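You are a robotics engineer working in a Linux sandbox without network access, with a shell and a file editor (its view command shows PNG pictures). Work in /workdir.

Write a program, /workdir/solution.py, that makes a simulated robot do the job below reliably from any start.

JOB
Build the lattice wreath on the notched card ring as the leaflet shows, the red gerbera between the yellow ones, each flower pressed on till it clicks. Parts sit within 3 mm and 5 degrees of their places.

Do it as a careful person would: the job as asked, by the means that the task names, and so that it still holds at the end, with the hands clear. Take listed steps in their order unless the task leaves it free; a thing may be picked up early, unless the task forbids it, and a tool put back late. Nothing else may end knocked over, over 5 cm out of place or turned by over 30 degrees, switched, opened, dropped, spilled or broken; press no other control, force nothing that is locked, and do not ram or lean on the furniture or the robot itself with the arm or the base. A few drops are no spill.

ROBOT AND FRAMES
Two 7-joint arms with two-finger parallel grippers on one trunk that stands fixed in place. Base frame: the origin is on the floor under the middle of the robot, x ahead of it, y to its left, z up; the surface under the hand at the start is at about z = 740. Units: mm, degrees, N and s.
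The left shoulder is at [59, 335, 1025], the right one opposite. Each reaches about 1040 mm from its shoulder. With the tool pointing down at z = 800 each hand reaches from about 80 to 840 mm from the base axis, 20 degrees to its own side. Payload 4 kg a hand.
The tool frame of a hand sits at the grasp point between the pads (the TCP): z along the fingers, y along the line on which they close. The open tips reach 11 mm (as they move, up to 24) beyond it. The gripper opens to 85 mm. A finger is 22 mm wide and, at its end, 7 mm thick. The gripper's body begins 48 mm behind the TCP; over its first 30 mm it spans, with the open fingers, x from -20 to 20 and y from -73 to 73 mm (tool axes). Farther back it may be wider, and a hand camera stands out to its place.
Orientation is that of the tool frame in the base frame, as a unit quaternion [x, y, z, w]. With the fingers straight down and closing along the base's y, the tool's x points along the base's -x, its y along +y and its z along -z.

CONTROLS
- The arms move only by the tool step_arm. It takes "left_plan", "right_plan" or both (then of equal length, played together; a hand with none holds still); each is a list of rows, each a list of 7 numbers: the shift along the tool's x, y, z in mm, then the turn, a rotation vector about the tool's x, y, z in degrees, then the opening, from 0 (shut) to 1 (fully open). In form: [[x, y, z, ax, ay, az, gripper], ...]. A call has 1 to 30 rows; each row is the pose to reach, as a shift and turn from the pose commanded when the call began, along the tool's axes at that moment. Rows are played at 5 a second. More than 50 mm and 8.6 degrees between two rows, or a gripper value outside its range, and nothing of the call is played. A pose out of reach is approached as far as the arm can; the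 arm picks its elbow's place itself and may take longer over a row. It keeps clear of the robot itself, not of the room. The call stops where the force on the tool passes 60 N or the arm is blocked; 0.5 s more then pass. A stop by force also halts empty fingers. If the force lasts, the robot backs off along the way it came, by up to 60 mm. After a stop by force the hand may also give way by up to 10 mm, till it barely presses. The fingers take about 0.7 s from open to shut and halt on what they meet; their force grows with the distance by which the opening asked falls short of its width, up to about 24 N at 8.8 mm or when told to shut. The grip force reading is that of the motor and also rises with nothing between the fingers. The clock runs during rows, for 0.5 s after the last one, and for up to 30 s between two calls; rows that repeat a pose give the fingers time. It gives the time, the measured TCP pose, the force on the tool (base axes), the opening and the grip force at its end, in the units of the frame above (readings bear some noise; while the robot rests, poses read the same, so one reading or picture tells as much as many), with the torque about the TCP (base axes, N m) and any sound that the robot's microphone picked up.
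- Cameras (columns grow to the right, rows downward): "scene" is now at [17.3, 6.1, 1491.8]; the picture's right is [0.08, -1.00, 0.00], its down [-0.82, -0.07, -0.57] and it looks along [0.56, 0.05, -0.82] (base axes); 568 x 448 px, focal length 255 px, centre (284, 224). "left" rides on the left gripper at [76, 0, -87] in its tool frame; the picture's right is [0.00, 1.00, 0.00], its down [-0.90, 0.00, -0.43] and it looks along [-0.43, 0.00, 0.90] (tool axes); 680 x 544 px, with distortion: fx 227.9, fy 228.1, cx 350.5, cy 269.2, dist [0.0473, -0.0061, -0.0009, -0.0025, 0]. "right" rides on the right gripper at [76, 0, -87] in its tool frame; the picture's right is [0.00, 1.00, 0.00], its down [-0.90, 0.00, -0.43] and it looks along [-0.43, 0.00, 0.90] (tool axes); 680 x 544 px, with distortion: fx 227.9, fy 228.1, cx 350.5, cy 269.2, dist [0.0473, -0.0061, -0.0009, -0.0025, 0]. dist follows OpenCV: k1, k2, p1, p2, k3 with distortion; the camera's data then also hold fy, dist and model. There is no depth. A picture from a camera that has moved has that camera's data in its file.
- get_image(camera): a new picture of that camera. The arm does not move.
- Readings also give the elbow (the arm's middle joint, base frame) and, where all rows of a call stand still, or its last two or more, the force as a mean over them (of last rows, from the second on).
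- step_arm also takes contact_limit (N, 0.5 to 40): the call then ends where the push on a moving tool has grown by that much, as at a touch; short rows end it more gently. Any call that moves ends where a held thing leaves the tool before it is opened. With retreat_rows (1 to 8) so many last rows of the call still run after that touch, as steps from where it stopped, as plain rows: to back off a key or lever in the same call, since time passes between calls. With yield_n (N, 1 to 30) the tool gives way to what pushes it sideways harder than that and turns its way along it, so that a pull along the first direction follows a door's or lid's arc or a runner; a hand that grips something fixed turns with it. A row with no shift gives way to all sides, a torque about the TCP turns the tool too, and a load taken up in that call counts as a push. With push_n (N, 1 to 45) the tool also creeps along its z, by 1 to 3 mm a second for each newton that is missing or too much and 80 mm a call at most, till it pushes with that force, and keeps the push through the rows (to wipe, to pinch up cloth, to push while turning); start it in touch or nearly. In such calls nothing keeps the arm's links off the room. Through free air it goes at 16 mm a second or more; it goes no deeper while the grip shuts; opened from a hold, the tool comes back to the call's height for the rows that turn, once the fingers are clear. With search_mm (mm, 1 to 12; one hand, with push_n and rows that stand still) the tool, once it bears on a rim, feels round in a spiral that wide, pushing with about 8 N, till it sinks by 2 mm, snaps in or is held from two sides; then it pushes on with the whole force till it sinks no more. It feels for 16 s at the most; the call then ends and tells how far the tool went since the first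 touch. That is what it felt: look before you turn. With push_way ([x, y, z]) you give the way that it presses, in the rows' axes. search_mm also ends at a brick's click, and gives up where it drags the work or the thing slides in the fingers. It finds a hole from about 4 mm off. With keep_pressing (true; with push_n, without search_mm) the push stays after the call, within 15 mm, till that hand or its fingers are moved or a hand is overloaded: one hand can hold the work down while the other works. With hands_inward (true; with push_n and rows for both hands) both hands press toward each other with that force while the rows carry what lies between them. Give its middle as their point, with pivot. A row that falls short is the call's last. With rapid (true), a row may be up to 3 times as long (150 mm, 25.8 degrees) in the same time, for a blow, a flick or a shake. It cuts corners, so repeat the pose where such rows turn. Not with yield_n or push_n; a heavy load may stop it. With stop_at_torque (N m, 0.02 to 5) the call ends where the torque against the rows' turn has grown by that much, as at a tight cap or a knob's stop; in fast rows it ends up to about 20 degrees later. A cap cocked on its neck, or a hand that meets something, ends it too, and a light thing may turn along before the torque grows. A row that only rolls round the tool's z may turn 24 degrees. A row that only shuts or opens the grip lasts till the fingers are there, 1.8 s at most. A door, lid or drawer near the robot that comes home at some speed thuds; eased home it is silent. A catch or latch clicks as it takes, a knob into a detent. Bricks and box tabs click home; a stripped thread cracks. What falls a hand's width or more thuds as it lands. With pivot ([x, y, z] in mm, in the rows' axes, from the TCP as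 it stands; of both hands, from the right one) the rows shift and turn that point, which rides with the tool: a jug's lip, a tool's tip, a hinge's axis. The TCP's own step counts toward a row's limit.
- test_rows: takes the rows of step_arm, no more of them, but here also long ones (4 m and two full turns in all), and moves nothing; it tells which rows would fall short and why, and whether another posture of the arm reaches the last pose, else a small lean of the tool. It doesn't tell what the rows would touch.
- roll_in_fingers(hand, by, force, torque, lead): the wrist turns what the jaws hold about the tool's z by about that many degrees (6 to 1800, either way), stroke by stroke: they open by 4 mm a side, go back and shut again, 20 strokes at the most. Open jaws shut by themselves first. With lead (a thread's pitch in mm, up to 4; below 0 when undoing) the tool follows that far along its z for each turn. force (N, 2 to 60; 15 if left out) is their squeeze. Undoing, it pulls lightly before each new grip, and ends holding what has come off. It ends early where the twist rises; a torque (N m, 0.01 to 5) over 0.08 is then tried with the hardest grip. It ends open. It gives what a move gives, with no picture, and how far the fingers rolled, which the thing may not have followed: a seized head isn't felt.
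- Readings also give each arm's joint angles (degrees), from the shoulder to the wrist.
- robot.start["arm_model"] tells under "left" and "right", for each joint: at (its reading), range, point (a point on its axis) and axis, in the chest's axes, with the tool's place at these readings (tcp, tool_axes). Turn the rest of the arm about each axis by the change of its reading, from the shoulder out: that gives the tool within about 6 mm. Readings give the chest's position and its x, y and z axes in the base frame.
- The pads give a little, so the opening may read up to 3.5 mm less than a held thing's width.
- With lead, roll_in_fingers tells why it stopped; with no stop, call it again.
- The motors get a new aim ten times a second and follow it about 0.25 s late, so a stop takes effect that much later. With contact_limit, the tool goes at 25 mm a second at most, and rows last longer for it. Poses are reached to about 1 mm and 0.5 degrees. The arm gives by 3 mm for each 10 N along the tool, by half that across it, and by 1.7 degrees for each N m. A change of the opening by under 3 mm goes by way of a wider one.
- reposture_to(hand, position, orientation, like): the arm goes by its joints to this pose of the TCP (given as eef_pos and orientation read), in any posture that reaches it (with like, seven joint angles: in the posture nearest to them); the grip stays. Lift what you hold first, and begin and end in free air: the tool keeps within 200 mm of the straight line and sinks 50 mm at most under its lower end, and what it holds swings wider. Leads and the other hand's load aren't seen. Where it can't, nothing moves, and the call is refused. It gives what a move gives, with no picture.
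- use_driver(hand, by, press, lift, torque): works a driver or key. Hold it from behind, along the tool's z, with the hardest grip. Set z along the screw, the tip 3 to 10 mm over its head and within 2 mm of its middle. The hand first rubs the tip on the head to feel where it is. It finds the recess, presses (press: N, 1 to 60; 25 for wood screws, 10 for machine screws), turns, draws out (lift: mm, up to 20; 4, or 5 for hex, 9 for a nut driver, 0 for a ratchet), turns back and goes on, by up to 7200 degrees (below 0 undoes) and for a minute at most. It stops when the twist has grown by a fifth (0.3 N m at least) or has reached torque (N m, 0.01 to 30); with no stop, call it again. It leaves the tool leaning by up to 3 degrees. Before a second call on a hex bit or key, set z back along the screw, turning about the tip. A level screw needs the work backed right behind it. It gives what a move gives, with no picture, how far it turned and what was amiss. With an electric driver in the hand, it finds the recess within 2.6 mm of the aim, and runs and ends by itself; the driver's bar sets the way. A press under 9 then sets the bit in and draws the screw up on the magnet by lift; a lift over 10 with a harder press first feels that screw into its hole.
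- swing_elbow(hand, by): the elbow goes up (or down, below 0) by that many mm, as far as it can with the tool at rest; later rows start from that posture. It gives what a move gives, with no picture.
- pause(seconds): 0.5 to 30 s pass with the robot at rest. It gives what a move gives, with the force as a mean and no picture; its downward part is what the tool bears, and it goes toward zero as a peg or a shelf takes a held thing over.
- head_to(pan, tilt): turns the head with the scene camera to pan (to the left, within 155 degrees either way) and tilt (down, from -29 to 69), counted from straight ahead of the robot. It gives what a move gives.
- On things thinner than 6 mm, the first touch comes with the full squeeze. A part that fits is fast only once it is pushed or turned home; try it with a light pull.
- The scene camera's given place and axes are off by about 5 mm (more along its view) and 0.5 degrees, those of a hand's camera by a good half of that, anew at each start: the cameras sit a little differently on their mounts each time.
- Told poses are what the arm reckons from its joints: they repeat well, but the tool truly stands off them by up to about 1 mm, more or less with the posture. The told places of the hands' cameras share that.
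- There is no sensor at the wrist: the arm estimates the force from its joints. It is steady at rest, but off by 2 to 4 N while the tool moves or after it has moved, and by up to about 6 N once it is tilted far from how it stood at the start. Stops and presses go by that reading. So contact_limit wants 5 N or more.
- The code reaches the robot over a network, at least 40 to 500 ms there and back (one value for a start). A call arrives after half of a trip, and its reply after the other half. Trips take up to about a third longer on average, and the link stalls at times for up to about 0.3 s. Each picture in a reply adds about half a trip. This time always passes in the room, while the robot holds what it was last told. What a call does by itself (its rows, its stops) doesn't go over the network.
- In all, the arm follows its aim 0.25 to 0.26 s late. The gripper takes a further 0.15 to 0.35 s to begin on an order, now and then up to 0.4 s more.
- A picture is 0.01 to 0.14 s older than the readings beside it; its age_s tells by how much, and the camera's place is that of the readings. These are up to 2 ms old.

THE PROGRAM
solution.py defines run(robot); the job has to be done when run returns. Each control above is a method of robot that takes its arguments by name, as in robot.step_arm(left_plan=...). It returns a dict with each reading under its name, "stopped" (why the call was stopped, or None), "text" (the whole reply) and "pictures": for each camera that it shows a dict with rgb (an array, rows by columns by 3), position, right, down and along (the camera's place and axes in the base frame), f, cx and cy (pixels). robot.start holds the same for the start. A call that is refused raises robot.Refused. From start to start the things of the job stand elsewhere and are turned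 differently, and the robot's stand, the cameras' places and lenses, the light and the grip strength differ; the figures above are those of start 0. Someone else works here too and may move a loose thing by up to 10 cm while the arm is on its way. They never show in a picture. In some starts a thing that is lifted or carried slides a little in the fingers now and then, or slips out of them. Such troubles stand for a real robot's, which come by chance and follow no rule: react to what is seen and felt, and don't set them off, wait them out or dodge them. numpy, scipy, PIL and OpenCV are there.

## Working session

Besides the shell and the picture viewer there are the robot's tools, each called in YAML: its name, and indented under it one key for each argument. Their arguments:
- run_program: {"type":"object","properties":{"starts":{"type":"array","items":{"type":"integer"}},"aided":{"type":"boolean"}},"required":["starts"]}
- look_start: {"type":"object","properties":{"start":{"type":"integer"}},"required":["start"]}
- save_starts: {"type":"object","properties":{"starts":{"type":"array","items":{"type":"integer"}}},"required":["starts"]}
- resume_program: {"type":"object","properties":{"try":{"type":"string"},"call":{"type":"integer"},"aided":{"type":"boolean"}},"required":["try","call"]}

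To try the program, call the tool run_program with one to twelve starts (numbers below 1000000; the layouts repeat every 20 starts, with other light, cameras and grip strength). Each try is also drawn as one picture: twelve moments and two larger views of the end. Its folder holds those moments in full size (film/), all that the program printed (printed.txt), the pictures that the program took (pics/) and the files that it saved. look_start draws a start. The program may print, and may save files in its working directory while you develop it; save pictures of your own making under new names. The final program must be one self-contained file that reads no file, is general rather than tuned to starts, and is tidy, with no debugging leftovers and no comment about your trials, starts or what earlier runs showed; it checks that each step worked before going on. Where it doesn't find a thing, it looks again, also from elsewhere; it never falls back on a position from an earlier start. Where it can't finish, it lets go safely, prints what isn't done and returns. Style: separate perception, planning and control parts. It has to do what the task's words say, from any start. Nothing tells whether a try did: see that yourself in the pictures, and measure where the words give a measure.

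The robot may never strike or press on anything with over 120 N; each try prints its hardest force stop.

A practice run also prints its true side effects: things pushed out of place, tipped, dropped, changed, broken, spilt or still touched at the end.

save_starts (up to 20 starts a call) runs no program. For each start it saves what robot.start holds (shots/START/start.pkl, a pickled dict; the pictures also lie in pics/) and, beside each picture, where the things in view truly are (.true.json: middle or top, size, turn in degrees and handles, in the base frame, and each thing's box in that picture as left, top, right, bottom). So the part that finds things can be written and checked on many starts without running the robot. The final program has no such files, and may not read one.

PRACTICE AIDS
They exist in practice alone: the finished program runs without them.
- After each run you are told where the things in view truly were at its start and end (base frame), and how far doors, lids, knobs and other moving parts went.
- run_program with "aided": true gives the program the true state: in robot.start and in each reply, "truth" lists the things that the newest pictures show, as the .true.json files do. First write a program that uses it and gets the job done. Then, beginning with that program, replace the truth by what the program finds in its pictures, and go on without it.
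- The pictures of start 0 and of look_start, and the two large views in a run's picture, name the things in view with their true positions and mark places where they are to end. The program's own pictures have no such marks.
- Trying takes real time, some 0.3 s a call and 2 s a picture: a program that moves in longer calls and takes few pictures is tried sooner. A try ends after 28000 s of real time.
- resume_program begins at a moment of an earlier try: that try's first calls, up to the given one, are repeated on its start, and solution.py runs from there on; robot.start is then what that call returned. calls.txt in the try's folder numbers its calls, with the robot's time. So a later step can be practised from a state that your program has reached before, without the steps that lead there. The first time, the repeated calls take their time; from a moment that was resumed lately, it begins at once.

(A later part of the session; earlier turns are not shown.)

```bash
cd /workdir; cat src/a_model.py src/b_view.py src/d_parts.py
```

```text
"""Builds the lattice wreath: two layers of sticks, the plait, four ferns, five flowers.

The file has five parts: the model of the kit and the robot, perception, planning,
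control, and the job that ties them together. Units are mm, degrees and newtons.
"""
from dataclasses import dataclass
from functools import cached_property
from itertools import chain

import cv2
import numpy as np
from scipy import ndimage
from scipy.optimize import least_squares, minimize
from scipy.spatial.transform import Rotation

# ======================================================================================
# Model: the kit, the robot and a little geometry
# ======================================================================================

TABLE = 740.0                       # each arm's heights are shifted so that this holds

RING_OUTER, RING_INNER, RING_HEIGHT = 144.0, 116.0, 20.0
NOTCH_PITCH, NOTCH_WIDTH, NOTCH_PLAY = 38.0, 8.3, 1.5
STICK_LENGTH = {"short": 226.0, "long": 264.0}
STICK_RADIUS = 3.5
LAYER_HEIGHT = (8.5, 15.5)          # of the sticks' axes, in the deep and shallow notches

PEG_CIRCLE, PEG_HEIGHT = 130.0, 53.0
PEG_ANGLES = (-8.5, -45.0, -81.5, 116.5, 153.5)
PLAIT_WIDTH, PLAIT_HEIGHT, EYELET_HEIGHT = 33.0, 14.0, 15.0
COLLAR_RADIUS, HOLE_RADIUS, COLLAR_HEIGHT = 8.0, 3.4, 9.0
LEAF_STATIONS = (8, 15, 25, 35, 45, 55, 65, 75, 85, 95, 101)    # from the collar's middle
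LEAF_HALF_WIDTHS = (1.5, 7, 13, 16, 17, 16.5, 14, 10, 6, 2, 0)
LEAF_HEIGHT = 3.0
FLOWER_RADIUS = {"yellow": 27.5, "red": 27.5, "white": 22.0}
PETAL_HEIGHT, HUB_RADIUS, FLOWER_SEAT = 19.2, 9.0, 43.0
LEAFLET_WIDTH, LEAFLET_HEIGHT, LEAFLET_LEAN = 420.0, 250.0, 35.0

# What the leaflet shows, by peg: the fern's turn from the outward direction, the flower.
FERN_TURNS = {0: 100.3, 2: -100.3, 3: -100.3, 4: 100.3}
FLOWER_COLOURS = {0: "yellow", 1: "red", 2: "yellow", 3: "white", 4: "white"}

SIDE = {"left": 1.0, "right": -1.0}
SHOULDER = np.array([59.0, 335.0, 1025.0])
ARM_FOLDED, ARM_SPAN = 285.0, 722.0 # how near to the shoulder, and how far, the wrist gets
WRIST_TO_TCP, FULL_OPENING = 310.0, 85.0
TOOL_DOWN = np.diag([-1.0, 1.0, -1.0])
CAMERA_PLACE = np.array([76.2, 0.0, -86.8])
CAMERA_AXES = np.array([[0, 1, 0], [-0.90278, 0, -0.4301], [-0.4301, 0, 0.90278]]).T
UP = np.array([0.0, 0.0, 1.0])


def unit(vector):
    return vector / (np.linalg.norm(vector, axis=-1, keepdims=True) + 1e-12)


def heading(angle):
    """The level unit vector(s) at this angle from the x axis."""
    angle = np.radians(angle)
    return np.stack([np.cos(angle), np.sin(angle), np.zeros_like(angle)], axis=-1)


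def angle_of(vector):
    return float(np.degrees(np.arctan2(vector[1], vector[0])))


def wrap(angle, period=360.0):
    return (angle + period / 2) % period - period / 2


def turn(vector):
    return Rotation.from_rotvec(np.array(vector, float), degrees=True).as_matrix()


def turn_vector(matrix):
    return Rotation.from_matrix(matrix).as_rotvec(degrees=True)


def swing(a, b):
    """The shortest turn, as a vector, that takes the direction a to b."""
    axis = np.cross(a, b)
    return unit(axis) * np.degrees(np.arctan2(np.linalg.norm(axis), a @ b))


def at_height(point, height):
    """The point above or below this one that lies so high over the table."""
    return np.array([point[0], point[1], TABLE + height])


def level_distance(a, b):
    return np.linalg.norm((np.asarray(a) - b)[..., :2], axis=-1)


def segment_distance(points, a, b):
    """Distance of points from the segment a-b, seen from above."""
    span, offset = (b - a)[:2], (points - a)[..., :2]
    share = np.clip(offset @ span / (span @ span + 1e-9), 0, 1)
    return np.linalg.norm(offset - share[..., None] * span, axis=-1)


def tip_reach(opening):
    """How far the finger tips stand beyond the TCP at this opening."""
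    return np.sqrt(57.15 ** 2 - (opening / 2 - 5.5) ** 2) - 32.9


@dataclass
class Frame:
    """A rigid placement: its origin and its axes, as columns."""
    origin: np.ndarray
    axes: np.ndarray

    @staticmethod
    def level(origin, yaw):
        return Frame(np.array(origin, float), turn(UP * yaw))

    def __call__(self, points):
        return np.asarray(points, float) @ self.axes.T + self.origin

    def __matmul__(self, other):
        return Frame(self(other.origin), self.axes @ other.axes)

    def inverse(self):
        return Frame(-self.origin @ self.axes, self.axes.T)

    def moved(self, shift, rotation=(0, 0, 0)):
        """Shifted, and turned about its own origin, along the outer axes."""
        return Frame(self.origin + shift, turn(rotation) @ self.axes)

    def turned_about(self, pivot, rotation):
        return Frame(pivot + turn(rotation) @ (self.origin - pivot), turn(rotation) @ self.axes)

    @property
    def yaw(self):
        return angle_of(self.axes[:, 0])

    @property
    def tilt(self):
        return float(np.degrees(np.arccos(np.clip(self.axes[2, 2], -1, 1))))


@dataclass(eq=False)
class Part:
    """A piece of the kit and where it is.

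    A stick's frame is at its middle, x along it. A fern's is under its collar, x towards
    the leaf's tip. A flower's is under its hub, and the plait's under its middle.
    """
    kind: str                       # short, long, stick (either), fern, plait, or a colour
    frame: Frame
    length: float = 0.0             # of a stick, as far as it was seen
    doubtful: bool = False          # it may be something else that looks alike

    @property
    def place(self):
        return self.frame.origin

    @property
    def family(self):
        return family_of(self.kind)

    @property
    def ends(self):
        if self.kind == "fern":
            return self.frame([[0, 0, 0], [LEAF_STATIONS[-1], 0, 0]])
        return self.frame([[-self.length / 2, 0, 0], [self.length / 2, 0, 0]])

    @property
    def middle(self):
        return self.ends.mean(axis=0)

    def is_at(self, other):
        """Whether the two are sightings of the same thing."""
        if self.family != other.family:
            return False
        if self.family != "stick":
            return level_distance(self.middle, other.middle) < 28
        apart = min(segment_distance(self.place, *other.ends),
                    segment_distance(other.place, *self.ends))
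        return apart < 12 and abs(wrap(self.frame.yaw - other.frame.yaw, 180)) < 8


def family_of(kind):
    return "stick" if kind in STICK_LENGTH else "flower" if kind in FLOWER_RADIUS else kind


@dataclass(frozen=True)
class Slot:
    """A pair of notches. Layer 0 runs along the ring's y, layer 1 along its x."""
    layer: int
    index: int

    @property
    def kind(self):
        return "short" if abs(self.index) == 2 else "long"

    @property
    def frame(self):
        yaw = 90.0 * (1 - self.layer)
        across = heading(yaw + 90) * NOTCH_PITCH * self.index
        return Frame.level(across + UP * LAYER_HEIGHT[self.layer], yaw)

    @property
    def free_span(self):
        """Half of the length over which the stick is clear of the ring."""
        return float(np.sqrt(RING_INNER ** 2 - (NOTCH_PITCH * self.index) ** 2))


SLOTS = [Slot(layer, index) for layer in (0, 1) for index in (0, -1, 1, -2, 2)]
PEGS = heading(np.array(PEG_ANGLES)) * PEG_CIRCLE


def stick_between(a, b, whole):
    along = unit(b - a)
    across = unit(np.cross(UP, along))
    length = float(np.linalg.norm(b - a))
    kind = next((name for name, full in STICK_LENGTH.items()
                 if abs(full - length) < 13 and (whole or name == "long")), "stick")
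    axes = np.column_stack([along, across, np.cross(along, across)])
    return Part(kind, Frame((a + b) / 2, axes), length)


# ======================================================================================
# Perception: pictures
# ======================================================================================

def blur(image, sigma):
    return cv2.GaussianBlur(np.asarray(image, np.float32), (0, 0), sigma)


def ramp(values, low, high):
    return np.clip((values - low) / (high - low), 0, 1).astype(np.float32)


def correlate(image, kernel):
    return cv2.filter2D(np.asarray(image, np.float32), -1, kernel.astype(np.float32),
                        borderType=cv2.BORDER_CONSTANT)


def band(inner, outer, scale, extent=None):
    """A kernel that averages over the distances from inner to outer."""
    half = int(np.ceil((extent or outer) * scale)) + 1
    radius = np.hypot(*np.mgrid[-half:half + 1, -half:half + 1])
    kernel = np.clip(outer * scale - radius + 0.5, 0, 1)
    if inner > 0:
        kernel = kernel * np.clip(radius - inner * scale + 0.5, 0, 1)
    return kernel / kernel.sum()


def row_peaks(scores):
    """For each row: where it is highest, to a fraction of a step, and how high."""
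    index = scores[:, 1:-1].argmax(axis=1) + 1
    before, top, after = (scores[np.arange(len(scores)), index + k] for k in (-1, 0, 1))
    fraction = np.clip((before - after) / (2 * (before - 2 * top + after) - 1e-9), -1, 1)
    return index + fraction, np.where(top >= np.maximum(before, after), top, 0.0)


class Grid:
    """Evenly spaced points on a frame's x-y plane: rows along x, columns along y."""

    def __init__(self, frame, half_x, half_y, scale):
        self.frame, self.scale = frame, scale
        self.x, self.y = (np.arange(-int(half * scale), int(half * scale) + 1) / scale
                          for half in (half_x, half_y))
        self.points = (frame.origin + self.x[:, None, None] * frame.axes[:, 0]
                       + self.y[None, :, None] * frame.axes[:, 1])

    def within(self, reach):
        """The cells that are no farther from the middle than this, along x and along y."""
        return np.hypot(self.x[:, None] / (reach[0] + 1), self.y / (reach[1] + 1)) < 1

    def peak(self, score):
        """The point with the highest score, and that score."""
        inner = score[1:-1, 1:-1]
        i, j = np.unravel_index(inner.argmax(), inner.shape)
        (di, dj), _ = row_peaks(np.array([score[i:i + 3, j + 1], score[i + 1, j:j + 3]]))
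        point = self.frame([self.x[i] + di / self.scale, self.y[j] + dj / self.scale, 0])
        return point, float(inner[i, j])

    def peaks(self, score, least, apart):
        """The cells with the locally highest scores, best first."""
        size = 2 * int(apart * self.scale) + 1
        tops = (score >= ndimage.maximum_filter(score, size)) & (score > least)
        return sorted(map(tuple, np.argwhere(tops)), key=lambda cell: -score[cell])


class View:
    """A picture with its camera. Colours are taken relative to the table's green."""

    def __init__(self, picture, mount=np.zeros(6), height_error=0.0, opening=None):
        self.rgb = np.asarray(picture["rgb"])
        self.focal = np.array([picture["f"], picture.get("fy", picture["f"])], float)
        self.middle = np.array([picture["cx"], picture["cy"]], float) - 0.5
        self.distortion = np.array(picture.get("dist", np.zeros(5)), float)
        self.opening = opening
        axes = np.column_stack([picture["right"], picture["down"], picture["along"]])
        self.told = Frame(picture["position"] - UP * height_error, turn(turn_vector(axes)))
        self.tool = self.told @ Frame(CAMERA_PLACE, CAMERA_AXES).inverse()
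        self.camera = self.mounted(mount)

    def mounted(self, mount):
        """The camera's frame if it is so far off its nominal seat."""
        return self.told @ Frame(mount[:3], turn(mount[3:]))

    def project(self, points, camera=None):
        camera = camera or self.camera
        local = (points - camera.origin) @ camera.axes
        depth = np.maximum(local[..., 2], 1e-3)
        x, y = np.clip(local[..., 0] / depth, -2, 2), np.clip(local[..., 1] / depth, -2, 2)
        k1, k2, p1, p2, k3 = self.distortion
        r2 = x * x + y * y
        gain = 1 + r2 * (k1 + r2 * (k2 + r2 * k3))
        bent = [x * gain + 2 * p1 * x * y + p2 * (r2 + 2 * x * x),
                y * gain + 2 * p2 * x * y + p1 * (r2 + 2 * y * y)]
        return np.stack(bent, axis=-1) * self.focal + self.middle

    @staticmethod
    def read(image, pixels):
        return cv2.remap(image, pixels.astype(np.float32), None, cv2.INTER_LINEAR)

    def sample(self, points, *images):
        """The images' values at a two-dimensional array of points in space."""
        pixels = self.project(points)
        values = [self.read(image, pixels) for image in images]
        return values if len(values) > 1 else values[0]

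    def footprint(self, height, scale):
        """A level grid over what the picture shows well enough."""
        drop = self.camera.origin[2] - TABLE
        ahead = self.camera.origin + self.camera.axes[:, 2] * drop
        half = min(1.5 * drop, 750.0)
        return Grid(Frame.level(at_height(ahead, height), 0), half, half, scale)

    @cached_property
    def clear(self):
        """One where the picture shows the room, zero on the gripper and the border."""
        mask = np.zeros(self.rgb.shape[:2], np.float32)
        mask[2:-2, 2:-2] = 1
        if self.opening is None:
            return mask
        half, tip = self.opening / 2, tip_reach(self.opening)
        boxes = [(12.5, half - 0.5, half + 9, tip - 40, tip + 1),
                 (11, half + 5, half + 17, tip - 45, tip - 3),
                 (17, half - 0.5, half + 30, tip - 52, tip - 36),
                 (22, half * 0.6 - 1, half + 38, tip - 75, tip - 46),
                 (25, 0, 110, -90, -46)]
        for side in (-1, 1):
            for x, y0, y1, z0, z1 in boxes:
                corners = [[a, side * b, c] for a in (-x, x) for b in (y0, y1) for c in (z0, z1)]
                pixels = self.project(self.tool(corners)).round().astype(np.int32)
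                cv2.fillConvexPoly(mask, cv2.convexHull(pixels), 0)
        return mask

    @cached_property
    def smooth(self):
        return blur(self.rgb, 0.6)

    @cached_property
    def table_colour(self):
        some = self.smooth[::3, ::3][self.clear[::3, ::3] > 0]
        red, green, blue = np.log(some + 8).T
        table = ((green > red + 0.015) & (green > blue + 0.05) & (green < blue + 0.36)
                 & (green > 4.2) & (green < 5.55))
        return np.median(some[table] if table.sum() > 50 else some, axis=0)

    @cached_property
    def relative(self):
        """The logarithm of each colour channel over that of the table."""
        return np.log((self.smooth + 8) / (self.table_colour + 8))

    @cached_property
    def warm(self):
        """Red over green: high on card, wood, brass and petals."""
        return (self.relative[..., 0] - self.relative[..., 1]) * self.clear

    @cached_property
    def rich(self):
        """Green over blue: high on what is yellow or leaf green, below zero on white."""
        return (self.relative[..., 1] - self.relative[..., 2]) * self.clear

    @cached_property
    def bright(self):
        return self.smooth[..., 0] * 0.7 + self.smooth[..., 1] * 0.3

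    @cached_property
    def straw(self):
        """About zero on the table and one on a stick, on its lit side as on its shaded one."""
< truncated lines 387-605 >
... a fern's outline a point of its own plane lies."""
    half_width = np.interp(x, LEAF_STATIONS, LEAF_HALF_WIDTHS)
    beyond = np.maximum(np.maximum(LEAF_STATIONS[0] - x, x - LEAF_STATIONS[-1]), 0)
    return np.minimum(np.abs(y) - half_width + beyond, np.hypot(x, y) - COLLAR_RADIUS - 1)


def find_ferns(view):
    grid = view.footprint(5, 0.4)
    leafy, warm, rich, bare, clear = view.sample(
        grid.points, blur(view.leafy, 1), view.warm, view.rich, view.bare, view.clear)
    collar_green = correlate(leafy * np.clip(rich - 1.2 * warm, 0, 1), band(0, 8, grid.scale))
    x, y = np.mgrid[-44:45, -44:45] / grid.scale
    distance = [fern_outline_distance(x * c + y * s, y * c - x * s)
                for c, s, _ in heading(np.arange(0, 360, 6.0))]
    scores = np.array([correlate(leafy, (d < 0) / (d < 0).sum()
                                 - (np.abs(d - 5) < 4) / (np.abs(d - 5) < 4).sum())
                       for d in distance])
    on_table = correlate(bare, band(0, 45, grid.scale)) > 0.2 * clear
    score = (scores.max(axis=0) + 0.6 * collar_green) * (scores.max(axis=0) > 0.25) * on_table
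    ferns = []
    for i, j in grid.peaks(score, 0.62, 8):
        fern = Part("fern", Frame.level(at_height(grid.points[i, j], 0),
                                        6.0 * scores[:, i, j].argmax()))
        tip_in_sight = view.sample(fern.frame([[[105, 0, 5]]]), view.clear).all()
        if (tip_in_sight or score[i, j] > 0.95) and not any(
                fern.is_at(other) or segment_distance(fern.place, *other.ends) < 15
                for other in ferns):
            ferns.append(fern)
    return ferns


def rim_strength(image, radius, scale):
    """How much the image rises outward across each quarter of a circle round each cell."""
    kernel = band(radius, radius + 1.5, scale) - band(radius - 1.5, radius, scale, radius + 1.5)
    half = len(kernel) // 2
    x, y = np.mgrid[-half:half + 1, -half:half + 1]
    shares = [np.maximum(way, 0) ** 2 / np.maximum(x * x + y * y, 1) for way in (x, y, -x, -y)]
    return np.array([correlate(image, 4 * kernel * share) for share in shares])


def find_collar(view, top, reach):
    """The middle of a collar's top face, near this frame and in its plane, and a score."""
    grid = Grid(top, reach[0] + 11, reach[1] + 11, 3)
    warm, rich, green, clear = view.sample(grid.points, view.warm, view.rich,
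                                           view.relative[..., 1].copy(), view.clear)
    collar_green = np.clip(rich - 1.5 * warm, 0, 1) * ramp(warm, 0.05, -0.02)
    face = correlate(collar_green, band(0, COLLAR_RADIUS, 3))
    rim = rim_strength(collar_green, COLLAR_RADIUS, 3).mean(axis=0)
    hole = np.maximum(*(rim_strength(image, HOLE_RADIUS, 3) for image in (green, collar_green)))
    hole = np.clip(hole, 0, 1).prod(axis=0) ** 0.25
    return grid.peak(np.sqrt(np.maximum(face + rim, 0) * hole) * clear * grid.within(reach))


def fit_leaf(views, fern, free_pitch):
    """Turns a fern about its collar till its leaf matches the views; (frame, score)."""
    x, y = np.meshgrid(np.arange(14.0, 108), np.arange(-26.0, 27), indexing="ij")
    distance = fern_outline_distance(x, y)
    inside, outside = (distance < 0) & (distance > -7), (distance > 0) & (distance < 7)
    weights = inside / inside.sum() - outside / outside.sum()
    points = np.stack([x, y, np.full_like(x, LEAF_HEIGHT - COLLAR_HEIGHT)], axis=-1)
    top = Frame(fern(UP * COLLAR_HEIGHT), fern.axes)

    def posed(angles):
        return top @ Frame(np.zeros(3), turn(UP * angles[0]) @ turn([0, angles[1], 0]))

    def score(angles):
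        return np.mean([(view.sample(posed(angles)(points), view.leafy) * weights).sum()
                        for view in views])

    pitches = np.arange(-24, 25, 6.0) if free_pitch else [0.0]
    yaw, pitch = max(((a, b) for a in np.arange(-24, 25, 3.0) for b in pitches), key=score)
    if free_pitch:
        yaw, pitch = max(((yaw + a, pitch + b) for a in (-2, -1, 0, 1, 2)
                          for b in np.arange(-4.5, 5, 1.5)), key=score)
    best = max(((yaw + a, pitch) for a in np.arange(-2, 2.1, 0.25)), key=score)
    return posed(best) @ Frame.level(-UP * COLLAR_HEIGHT, 0), float(score(best))


def measure_fern(above, aside, guess):
    """A fern's pose, from a view from over it and one from the side."""
    top = Frame.level(at_height(guess.place, COLLAR_HEIGHT), guess.frame.yaw)
    first, score = find_collar(above, top, (14, 14))
    if score < 0.15:
        return None
    second, score = find_collar(aside, Frame.level(seen_at(above, first, 22), 0), (20, 20))
    top, miss = triangulate([above, aside], [first, second])
    if score < 0.12 or miss > 1.5 or top[2] < TABLE + 4:
        return None
    under = resting_point(above, top, COLLAR_HEIGHT) - UP * COLLAR_HEIGHT
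    frame, score = fit_leaf([above, aside], Frame.level(under, guess.frame.yaw), True)
    if under[2] < TABLE + 1 and frame.tilt < 5:
        frame = Frame.level(under, frame.yaw)
    return Part("fern", frame) if score > 0.2 else None


# ======================================================================================
# Perception: flowers
# ======================================================================================

def petal_map(view, colour):
    """Near one on petals of this colour."""
    if colour == "red":
        return ramp(view.warm - np.maximum(view.rich, 0), 0.45, 0.7)
    if colour == "white":
        return (ramp(view.warm - view.rich, 0.11, 0.19) * ramp(view.rich, 0.03, -0.03)
                * ramp(view.warm, 0.34, 0.27))
    red, green, blue = np.moveaxis(view.smooth, 2, 0)
    washed_out = ramp(green, 240, 250) * ramp(green - blue, 35, 55)
    return (np.maximum(ramp(view.rich - 0.8 * view.warm, 0.06, 0.2), washed_out)
            * ramp(red - green, -12, -4))


def find_flowers(view):
    grid = view.footprint(PETAL_HEIGHT, 0.6)
    bare, heart = view.sample(grid.points, view.bare, ramp(view.rich - 0.8 * view.warm, 0.06, 0.2))
    flowers = []
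    for colour, radius in FLOWER_RADIUS.items():
        petals = view.sample(grid.points, petal_map(view, colour))
        around = band(radius + 3, radius + 12, grid.scale)
        score = correlate(petals, band(10, radius - 3, grid.scale)) - correlate(petals, around)
        score *= correlate(bare, around) > 0.15
        if colour != "red":
            score *= correlate(heart, band(0, 8 if colour == "white" else 20, grid.scale)) > 0.3
        flowers += [Part(colour, Frame.level(at_height(grid.points[cell], 0), 0),
                         doubtful=score[cell] < 0.53) for cell in grid.peaks(score, 0.3, 30)]
    return flowers


def flower_middle(view, colour, petals_frame, reach):
    """The middle of a flower's ring of petals, near this frame and in its plane."""
    radius = FLOWER_RADIUS[colour]
    grid = Grid(petals_frame, reach[0] + radius + 6, reach[1] + radius + 6, 2)
    petals, clear = view.sample(grid.points, petal_map(view, colour), view.clear)
    rim = band(radius - 8, radius - 2, 2, radius + 4) - band(radius - 2, radius + 4, 2)
    return grid.peak(correlate(petals * clear, rim) * grid.within(reach))


def fit_petals(views, colour, petals_frame, reach):
    """The frame shifted to where the views show the petals, and how well they match it."""
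    points, scores = zip(*(flower_middle(view, colour, petals_frame, (reach, reach))
                           for view in views))
    middle, miss = triangulate(views, points)
    return Frame(middle, petals_frame.axes), np.mean(scores) - 0.03 * miss, points[0]


def hub_shows(view, petals_frame):
    """Whether the green hub, not the heart, is on the side of the petals that z points to."""
    hub = Grid(petals_frame @ Frame.level(UP * 0.7 * PETAL_HEIGHT, 0), 6, 6, 2)
    face = Grid(petals_frame, 6, 6, 2)
    return min(view.sample(grid.points, view.leafy).mean() for grid in (hub, face)) > 0.25


def measure_flower(above, aside, guess):
    """A flower's pose, from a view from over it and one from the side. It may be tipped."""
    def fitted(middle, normal, reach):
        frame = Frame(middle, turn(swing(UP, normal)))
        return fit_petals([above, aside], guess.kind, frame, reach)

    petals, _, _ = fitted(at_height(guess.place, PETAL_HEIGHT), UP, 20)
    _, level_score, on_sight_line = level = fitted(petals.origin, UP, 8)
    for spreads in ((25, 45, 62), (10,), (5,)):
        normals = [petals.axes @ turn(way * spread) @ UP
                   for spread in spreads for way in heading(np.arange(0, 360, 30.0))]
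        petals, score, _ = max((fitted(petals.origin, normal, 8)
                                for normal in [petals.axes[:, 2]] + normals), key=lambda f: f[1])
    global DBG; DBG = (level_score, score, petals.tilt, hub_shows(above, petals))
    if score < 0.3 or not -8 < petals.origin[2] - TABLE < 80:
        return None
    if hub_shows(above, petals):
        petals = petals @ Frame(np.zeros(3), turn([180, 0, 0]))
    elif petals.tilt < 15 or level_score > score - 0.04:
        petals = Frame.level(resting_point(above, level[0].origin, PETAL_HEIGHT), 0)
    return Part(guess.kind, petals @ Frame.level(-UP * PETAL_HEIGHT, 0))


def measure_held(view, part, height_known):
    """The frame of the fern or flower between this camera's fingers, or None."""
    height = COLLAR_HEIGHT if part.kind == "fern" else PETAL_HEIGHT
    top = Frame(part.frame(UP * height), part.frame.axes)
    middle, score = (find_collar(view, top, (10, 1)) if part.kind == "fern"
                     else flower_middle(view, part.kind, top, (12, 1)))
    if not height_known:
        ray = unit(middle - view.camera.origin)
        middle = middle + ray * ((top.origin - middle) @ ray)
    frame = part.frame.moved(middle - top.origin)
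    if part.kind == "fern" and frame.axes[:, 0] @ view.tool.axes[:, 0] > 0:
        turned, match = fit_leaf([view], frame, False)
        frame = turned if match > 0.15 else frame
    return frame if score > (0.1 if part.kind == "fern" else 0.25) else None


# ======================================================================================
# Perception: the plait
# ======================================================================================

def eyelet_score(view, grid):
    """High at the middle of a smooth washer with a sharp hole and a sharp rim."""
    colours = view.sample(grid.points, view.relative)
    slopes = [np.gradient(blur(image, 0.5 * grid.scale), 1 / grid.scale)
              for image in (colours[..., 1], 2 * (colours[..., 1] - colours[..., 2]))]
    xx, yy, xy = (sum(s[a] * s[b] for s in slopes) for a, b in ((0, 0), (1, 1), (0, 1)))
    damping = xx + yy + 0.06 ** 2
    rims = band(2.8, 4.2, grid.scale, 9) + band(7.3, 8.7, grid.scale, 9)
    half = len(rims) // 2
    x, y = np.mgrid[-half:half + 1, -half:half + 1]
    twice = 2 * np.arctan2(y, x)
    roundness = (correlate((xx - yy) / damping, rims * np.cos(twice))
                 + correlate(2 * xy / damping, rims * np.sin(twice))) / 2
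    return roundness * (view.sample(grid.points, view.clear) > 0.99)


def find_eyelets(view, plait, reach, least=0.42):
    """The eyelets that show near where they should be, as (place in the plait, point)."""
    found = []
    for local in PEGS + UP * EYELET_HEIGHT:
        grid = Grid(Frame(plait(local), plait.axes), reach + 11, reach + 11, 2)
        point, score = grid.peak(eyelet_score(view, grid) * grid.within((reach, reach)))
        if score > least:
            found.append((local, point))
    return found


def spot_plait(view):
    """About where the plait is, or None."""
    grid = view.footprint(PLAIT_HEIGHT, 0.25)
    woven = view.sample(grid.points, view.woven)
    on_rim, around = (correlate(woven, band(inner, inner + 28, grid.scale))
                      for inner in (RING_INNER, RING_OUTER + 15))
    middle, score = grid.peak(on_rim - around)
    return Frame.level(at_height(middle, 0), 0) if score > 0.35 else None


def fit_woven_rim(views, guess):
    """The place and tilt of the plait's rim, which may lie on other things."""
    radii = PEG_CIRCLE + np.array([-13, -8, 8, 13, -25, -20, 20, 25.0])
    circles = heading(np.arange(0, 360, 2.0)) * radii[:, None, None] + UP * PLAIT_HEIGHT / 2

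    def posed(x):
        return guess.moved(x[:3], [x[3] / 2, x[4] / 2, 0])

    def mismatch(x):
        samples = (view.sample(posed(x)(circles), view.woven, view.clear) for view in views)
        return sum(((woven[4:] - woven[:4]) * clear.min(axis=0)).mean() for woven, clear in samples)

    simplex = np.vstack([np.zeros(5), 15 * np.eye(5)])
    fits = [minimize(mismatch, start, method="Nelder-Mead",
                     options=dict(initial_simplex=simplex + start, xatol=0.3, fatol=0.01))
            for start in np.outer((0, 25, 50), np.eye(5)[2])]
    return posed(min(fits, key=lambda fit: fit.fun).x)


def turn_to_eyelets(views, rim):
    """The rim's frame, turned till the pattern of the eyelets matches."""
    grid = Grid(rim @ Frame.level(UP * EYELET_HEIGHT, 0), 155, 155, 1.5)
    score = np.mean([ndimage.maximum_filter(eyelet_score(view, grid), 13) for view in views], axis=0)
    yaws = np.arange(0, 360, 1.0)
    cells = (heading(yaws[:, None] + PEG_ANGLES) * PEG_CIRCLE - grid.x[0]) * grid.scale
    cells = cells.round().astype(int)
    support = np.maximum(score[cells[..., 0], cells[..., 1]] - 0.3, 0).sum(axis=1)
    support = ndimage.uniform_filter1d(support, 3, mode="wrap")
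    return rim @ Frame.level([0, 0, 0], yaws[support.argmax()])


def measure_plait(views, guess):
    """The plait's frame, from two views, or None."""
    plait = turn_to_eyelets(views, fit_woven_rim(views, guess))
    sightings = [(local, view.camera.origin, point)
                 for view in views for local, point in find_eyelets(view, plait, 6, least=0.33)]
    while len(sightings) >= 4:
        fitted, misses = fit_plait(sightings, plait, plait.origin, [0.05] * 3 + [0.2, 0.2, 0.01])
        if misses.max() < 1.5:
            lies_flat = fitted(PEGS)[:, 2].max() < TABLE + 4
            return Frame.level(at_height(fitted.origin, 0), fitted.yaw) if lies_flat else fitted
        del sightings[misses.argmax()]
    return None


def fit_plait(sightings, plait, pivot, stiffness):
    """Moves the plait's frame till its eyelets lie on the sight lines.

    A sighting is (place in the plait, the camera's place, a point on the sight line).
    The stiffness holds back each of three shifts and three turns about the pivot.
    Gives the frame and the misses.
    """
    local, eyes, points = (np.array(column) for column in zip(*sightings))
    rays = unit(points - eyes)

    def posed(x):
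        return plait.turned_about(pivot, x[3:]).moved(x[:3])

    def misses(x):
        return np.cross(posed(x)(local) - eyes, rays)

    x = least_squares(lambda x: np.r_[misses(x).ravel(), x * stiffness], np.zeros(6)).x
    return posed(x), np.linalg.norm(misses(x), axis=1)
```

```bash
cd /workdir; sed -n 162,210p src/b_view.py; sed -n 1,175p src/d_parts.py
```

```text
    @cached_property
    def straw(self):
        """About zero on the table and one on a stick, on its lit side as on its shaded one."""
        weights = np.array([2, 0, -1], np.float32)
        table = self.table_colour @ weights
        return (self.smooth @ weights - table) / np.clip(350 - table, 90, 1.6 * table) * self.clear

    @cached_property
    def leafy(self):
        """Near one on the ferns."""
        red, green = self.smooth[..., 0], self.smooth[..., 1]
        return (ramp(self.rich - 1.2 * self.warm, 0.06, 0.18) * ramp(green - red, 4, 12)
                * ramp(self.warm - 0.2 * np.minimum(self.rich, 0.3), 0.07, 0.02))

    @cached_property
    def woven(self):
        """Near one on the plait, which is brown and has a grain in all directions."""
        down, right = np.gradient(self.relative[..., 0])
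        xx, yy, xy = (blur(a * b, 1.2) for a, b in ((down, down), (right, right), (down, right)))
        grain = np.sqrt(np.maximum((xx + yy) / 2 - np.hypot((xx - yy) / 2, xy), 0))
        return blur(ramp(grain, 0.015, 0.05) * ramp(self.warm, 0.1, 0.2)
                    * ramp(self.rich - self.warm, 0.08, -0.02), 1.5)

    @cached_property
    def bare(self):
        """Near one on the bare table."""
        return ramp(np.hypot(1.3 * self.warm, self.rich), 0.17, 0.11) * self.clear


def triangulate(views, points):
    """The point nearest to the sight lines through these points, and their miss."""
    across = [np.eye(3) - np.outer(ray, ray)
              for ray in (unit(p - view.camera.origin) for view, p in zip(views, points))]
    point = np.linalg.solve(sum(across), sum(m @ p for m, p in zip(across, points)))
    return point, max(np.linalg.norm(m @ (point - p)) for m, p in zip(across, points))


def resting_point(view, point, height):
    """A triangulated point, put at this height if it is about there: it then lies flat."""
    return seen_at(view, point, height) if point[2] < TABLE + height + 4 else point


def seen_at(view, point, height):
    """Where the sight line through a point is so high over the table."""
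    eye = view.camera.origin
    return eye + (point - eye) * (TABLE + height - eye[2]) / (point[2] - eye[2])


# ======================================================================================
# Perception: sticks
# ======================================================================================

def ridge_lines(view):
    """Rough straight runs of stick-wide, straw-coloured ridge, as pairs of end points."""
    grid = view.footprint(10, 0.8)
    straw = blur(view.sample(grid.points, view.straw), 1.8)
    xx, yy, xy = (cv2.Sobel(straw, -1, *order) / 4 for order in ((0, 2), (2, 0), (1, 1)))
    spread = np.hypot((xx - yy) / 2, xy)
    strength = spread - (xx + yy) / 2 - np.abs(spread + (xx + yy) / 2)
    slope = np.hypot(*np.gradient(straw))
    crest = (strength > 0.012) & (slope < 0.9 * strength) & (straw > 0.15)
    points = grid.points[crest]
    directions = np.degrees(np.arctan2(2 * xy, xx - yy))[crest] / 2
    angles = (directions.round().astype(int)[:, None] + np.arange(-6, 7)) % 180
    offsets = ((points - grid.frame.origin)[:, None] * heading(angles + 90.0)).sum(axis=2)
    votes = angles * 1000 + (offsets / 3 + 500).astype(int)
    unused, lines = np.ones(len(points), bool), []
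    while unused.any() and len(lines) < 30:
        counts = np.bincount(votes[unused].ravel())
        if counts.max() < 45:
            break
        voters = members = unused & (votes == counts.argmax()).any(axis=1)
        for _ in range(3):
            middle = points[members].mean(axis=0)
            along = np.linalg.svd(points[members] - middle, full_matrices=False)[2][0]
            members = voters | (unused & (np.abs((points - middle) @ np.cross(UP, along)) < 3)
                                & (np.abs(wrap(directions - angle_of(along), 180)) < 15))
        unused = unused & ~members
        stations = np.sort((points[members] - middle) @ along)
        runs = np.split(stations, np.flatnonzero(np.diff(stations) > 6) + 1)
        stations = np.concatenate([run for run in runs if np.ptp(run) > 10] or [stations[:1]])
        for run in np.split(stations, np.flatnonzero(np.diff(stations) > 100) + 1):
            if np.ptp(run) > 70:
                lines.append((middle + along * run[0], middle + along * run[-1]))
    return lines


@dataclass
class Trace:
    """A stick as one view shows it; its height is only assumed."""
    ends: np.ndarray
    whole: bool                     # neither end is out of sight
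    yellowness: float               # over one for a stick, about a half for the rack


def end_overhang(view, end, along):
    """By how much a stick's round end seems to stand out when it is seen at a slant."""
    ray = unit(end - view.camera.origin)
    return 0.93 * STICK_RADIUS * abs(ray @ along) / np.linalg.norm(np.cross(ray, along))


def apparent_widths(view, middles, across):
    """How wide a stick looks at these points; a bar of the rack behind it adds to that."""
    straw = view.sample(middles[:, None] + across * np.arange(-8, 8.1, 0.5)[:, None], view.straw)
    return 0.5 * ramp(straw / np.maximum(straw.max(axis=1, keepdims=True), 0.1), 0.3, 0.6).sum(axis=1)


def trace_stick(view, a, b, reach=4.0):
    """Follows the stick that lies about from a to b, to its ends."""
    middle, along, half = (a + b) / 2, unit(b - a), np.linalg.norm(b - a) / 2
    stations = np.arange(-half - 30, half + 30, 2.5)
    for span in (reach, 2.5):
        points = middle + np.outer(stations, along)
        middles, found, _ = stick_middles(view, points, along, span)
        if found.sum() < 12:
            return None
        across = unit(np.cross(along, middle - view.camera.origin))
        widths = apparent_widths(view, middles, across)
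        found &= widths < np.sort(widths[found])[11] + 1.2
        (slope, shift), on_line = robust_line(stations[found], (middles - points)[found] @ across)
        middle, along = middle + across * shift, unit(along + across * slope)
    strip = Grid(Frame(middle, np.column_stack([along, across, UP])), half + 170, 7.5, 2)
    straw, *others = view.sample(strip.points, view.straw, view.warm, view.rich, view.leafy,
                                 view.clear)
    core, warm, rich, leafy, clear = (values[:, np.abs(strip.y) <= 2].mean(axis=1)
                                      for values in (straw, *others))
    contrast = core - straw[:, np.abs(strip.y) >= 6].min(axis=1)
    sure = np.searchsorted(strip.x, stations[found][on_line])
    solid = core > np.median(core[sure] - 0.5 * contrast[sure])
    hidden = ndimage.binary_dilation((clear < 0.99) | (leafy > 0.3), iterations=8)
    runs, _ = ndimage.label(solid | hidden | (warm > np.median(warm[sure])))
    run = np.flatnonzero(solid & (contrast > 0.4 * np.median(contrast[sure]))
                         & (runs == np.bincount(runs[sure]).argmax()))
    if len(run) < 80:
        return None
    ends = [end + way * along * end_overhang(view, end, along)
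            for end, way in zip(middle + np.outer(strip.x[run[[0, -1]]], along), (1, -1))]
    whole = all(clear[max(0, i - 6):i + 7].min() > 0.99 for i in run[[0, -1]])
    return Trace(np.array(ends), whole, float(rich[run].mean() / max(warm[run].mean(), 0.01)))


def find_sticks(view):
    sticks = []
    for a, b in ridge_lines(view):
        trace = trace_stick(view, a, b)
        if not trace:
            continue
        stick = stick_between(*(seen_at(view, end, 10) for end in trace.ends), trace.whole)
        if stick.kind == "stick" and trace.yellowness < 0.8:
            continue
        stick.doubtful = trace.yellowness < 1.0
        around = view.sample(Grid(stick.frame, stick.length / 2, 25, 0.5).points, view.bare)
        if stick.length > 120 and around.mean() > 0.15 and not any(map(stick.is_at, sticks)):
            sticks.append(stick)
    return sticks


def measure_stick(above, aside, guess):
    """A stick's pose, from a view from over it and one from the side."""
    trace = trace_stick(above, *guess.ends, reach=11)
    if not trace:
        return None
    best_score, best = 0.0, None
    shares = np.linspace(0, 1, 80)[:, None]
    heights = np.arange(2.0, 40, 1.5)
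    low, high = (np.array([seen_at(above, end, h) for h in heights]) for end in trace.ends)
    across = unit(np.cross(UP, high[0] - low[0])) * 6
    for start in low:
        lines = start + shares * (high - start)[:, None]
        on, left, right = (aside.sample(lines + k * across, aside.straw) for k in (0, 1, -1))
        scores = (np.maximum(on - np.maximum(left, right), 0) ** 2).mean(axis=1)
        if scores.max() > best_score:
            best_score, best = scores.max(), (start, high[scores.argmax()])
    second = best and trace_stick(aside, *best, reach=3)
    if not second:
        return None
    normal = np.cross(*(second.ends - aside.camera.origin))
    rays = trace.ends - above.camera.origin
    depths = (aside.camera.origin - above.camera.origin) @ normal / (rays @ normal)
    stick = stick_between(*(above.camera.origin + rays * depths[:, None]), trace.whole)
    return stick if stick.length > 120 and stick.ends[:, 2].min() > TABLE - 3 else None


def covered_points(view, stick):
    """The points of a stick at which something lies on it."""
    strip = Grid(stick.frame, stick.length / 2 + 8, 1.5, 1)
    straw, leafy, clear = (values.mean(axis=1) for values in
                           view.sample(strip.points, view.straw, view.leafy, view.clear))
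    inside = np.abs(strip.x) < stick.length / 2 - 3
    missing = (straw < 0.4 * np.median(straw)) & (clear > 0.99)
    cut_short = stick.length < STICK_LENGTH.get(stick.kind, np.inf) - 4
    return strip.points[missing & (inside | (cut_short & (leafy > 0.5))), 1]


def held_stick_end(view, stick):
    """How far from the stick's assumed middle its end under the camera is, or None.

    The end has to show against the table.
    """
    along = stick.frame.axes[:, 0]
    across = unit(np.cross(along, stick.place - view.camera.origin))
    strip = Grid(Frame(stick.place + along * 110, np.column_stack([along, across, UP])), 60, 7, 4)
    straw, clear = view.sample(strip.points, view.straw, view.clear)
    profile = (straw[:, np.abs(strip.y) <= 2].mean(axis=1)
               - straw[:, np.abs(strip.y) >= 5.5].mean(axis=1))
    seen = clear.min(axis=1) > 0.99
    level = min(np.percentile(profile * seen, 85), 0.6)
    end = np.cumsum(seen * ((profile > 0.45 * level) - 0.45)).argmax()
    if level < 0.15 or not 20 < end < len(profile) - 20 or not seen[end + 8]:
        return None
    window = profile[end - 16:end + 17]
    index, _ = row_peaks((window[:-5] - window[5:])[None])
    reach = 110 + strip.x[end] + (index[0] - 13.5) / strip.scale
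    return float(reach - end_overhang(view, stick.place + along * reach, along))


# ======================================================================================
# Perception: ferns
# ======================================================================================

def fern_outline_distance(x, y):
    """About how far outside a fern's outline a point of its own plane lies."""
    half_width = np.interp(x, LEAF_STATIONS, LEAF_HALF_WIDTHS)
```

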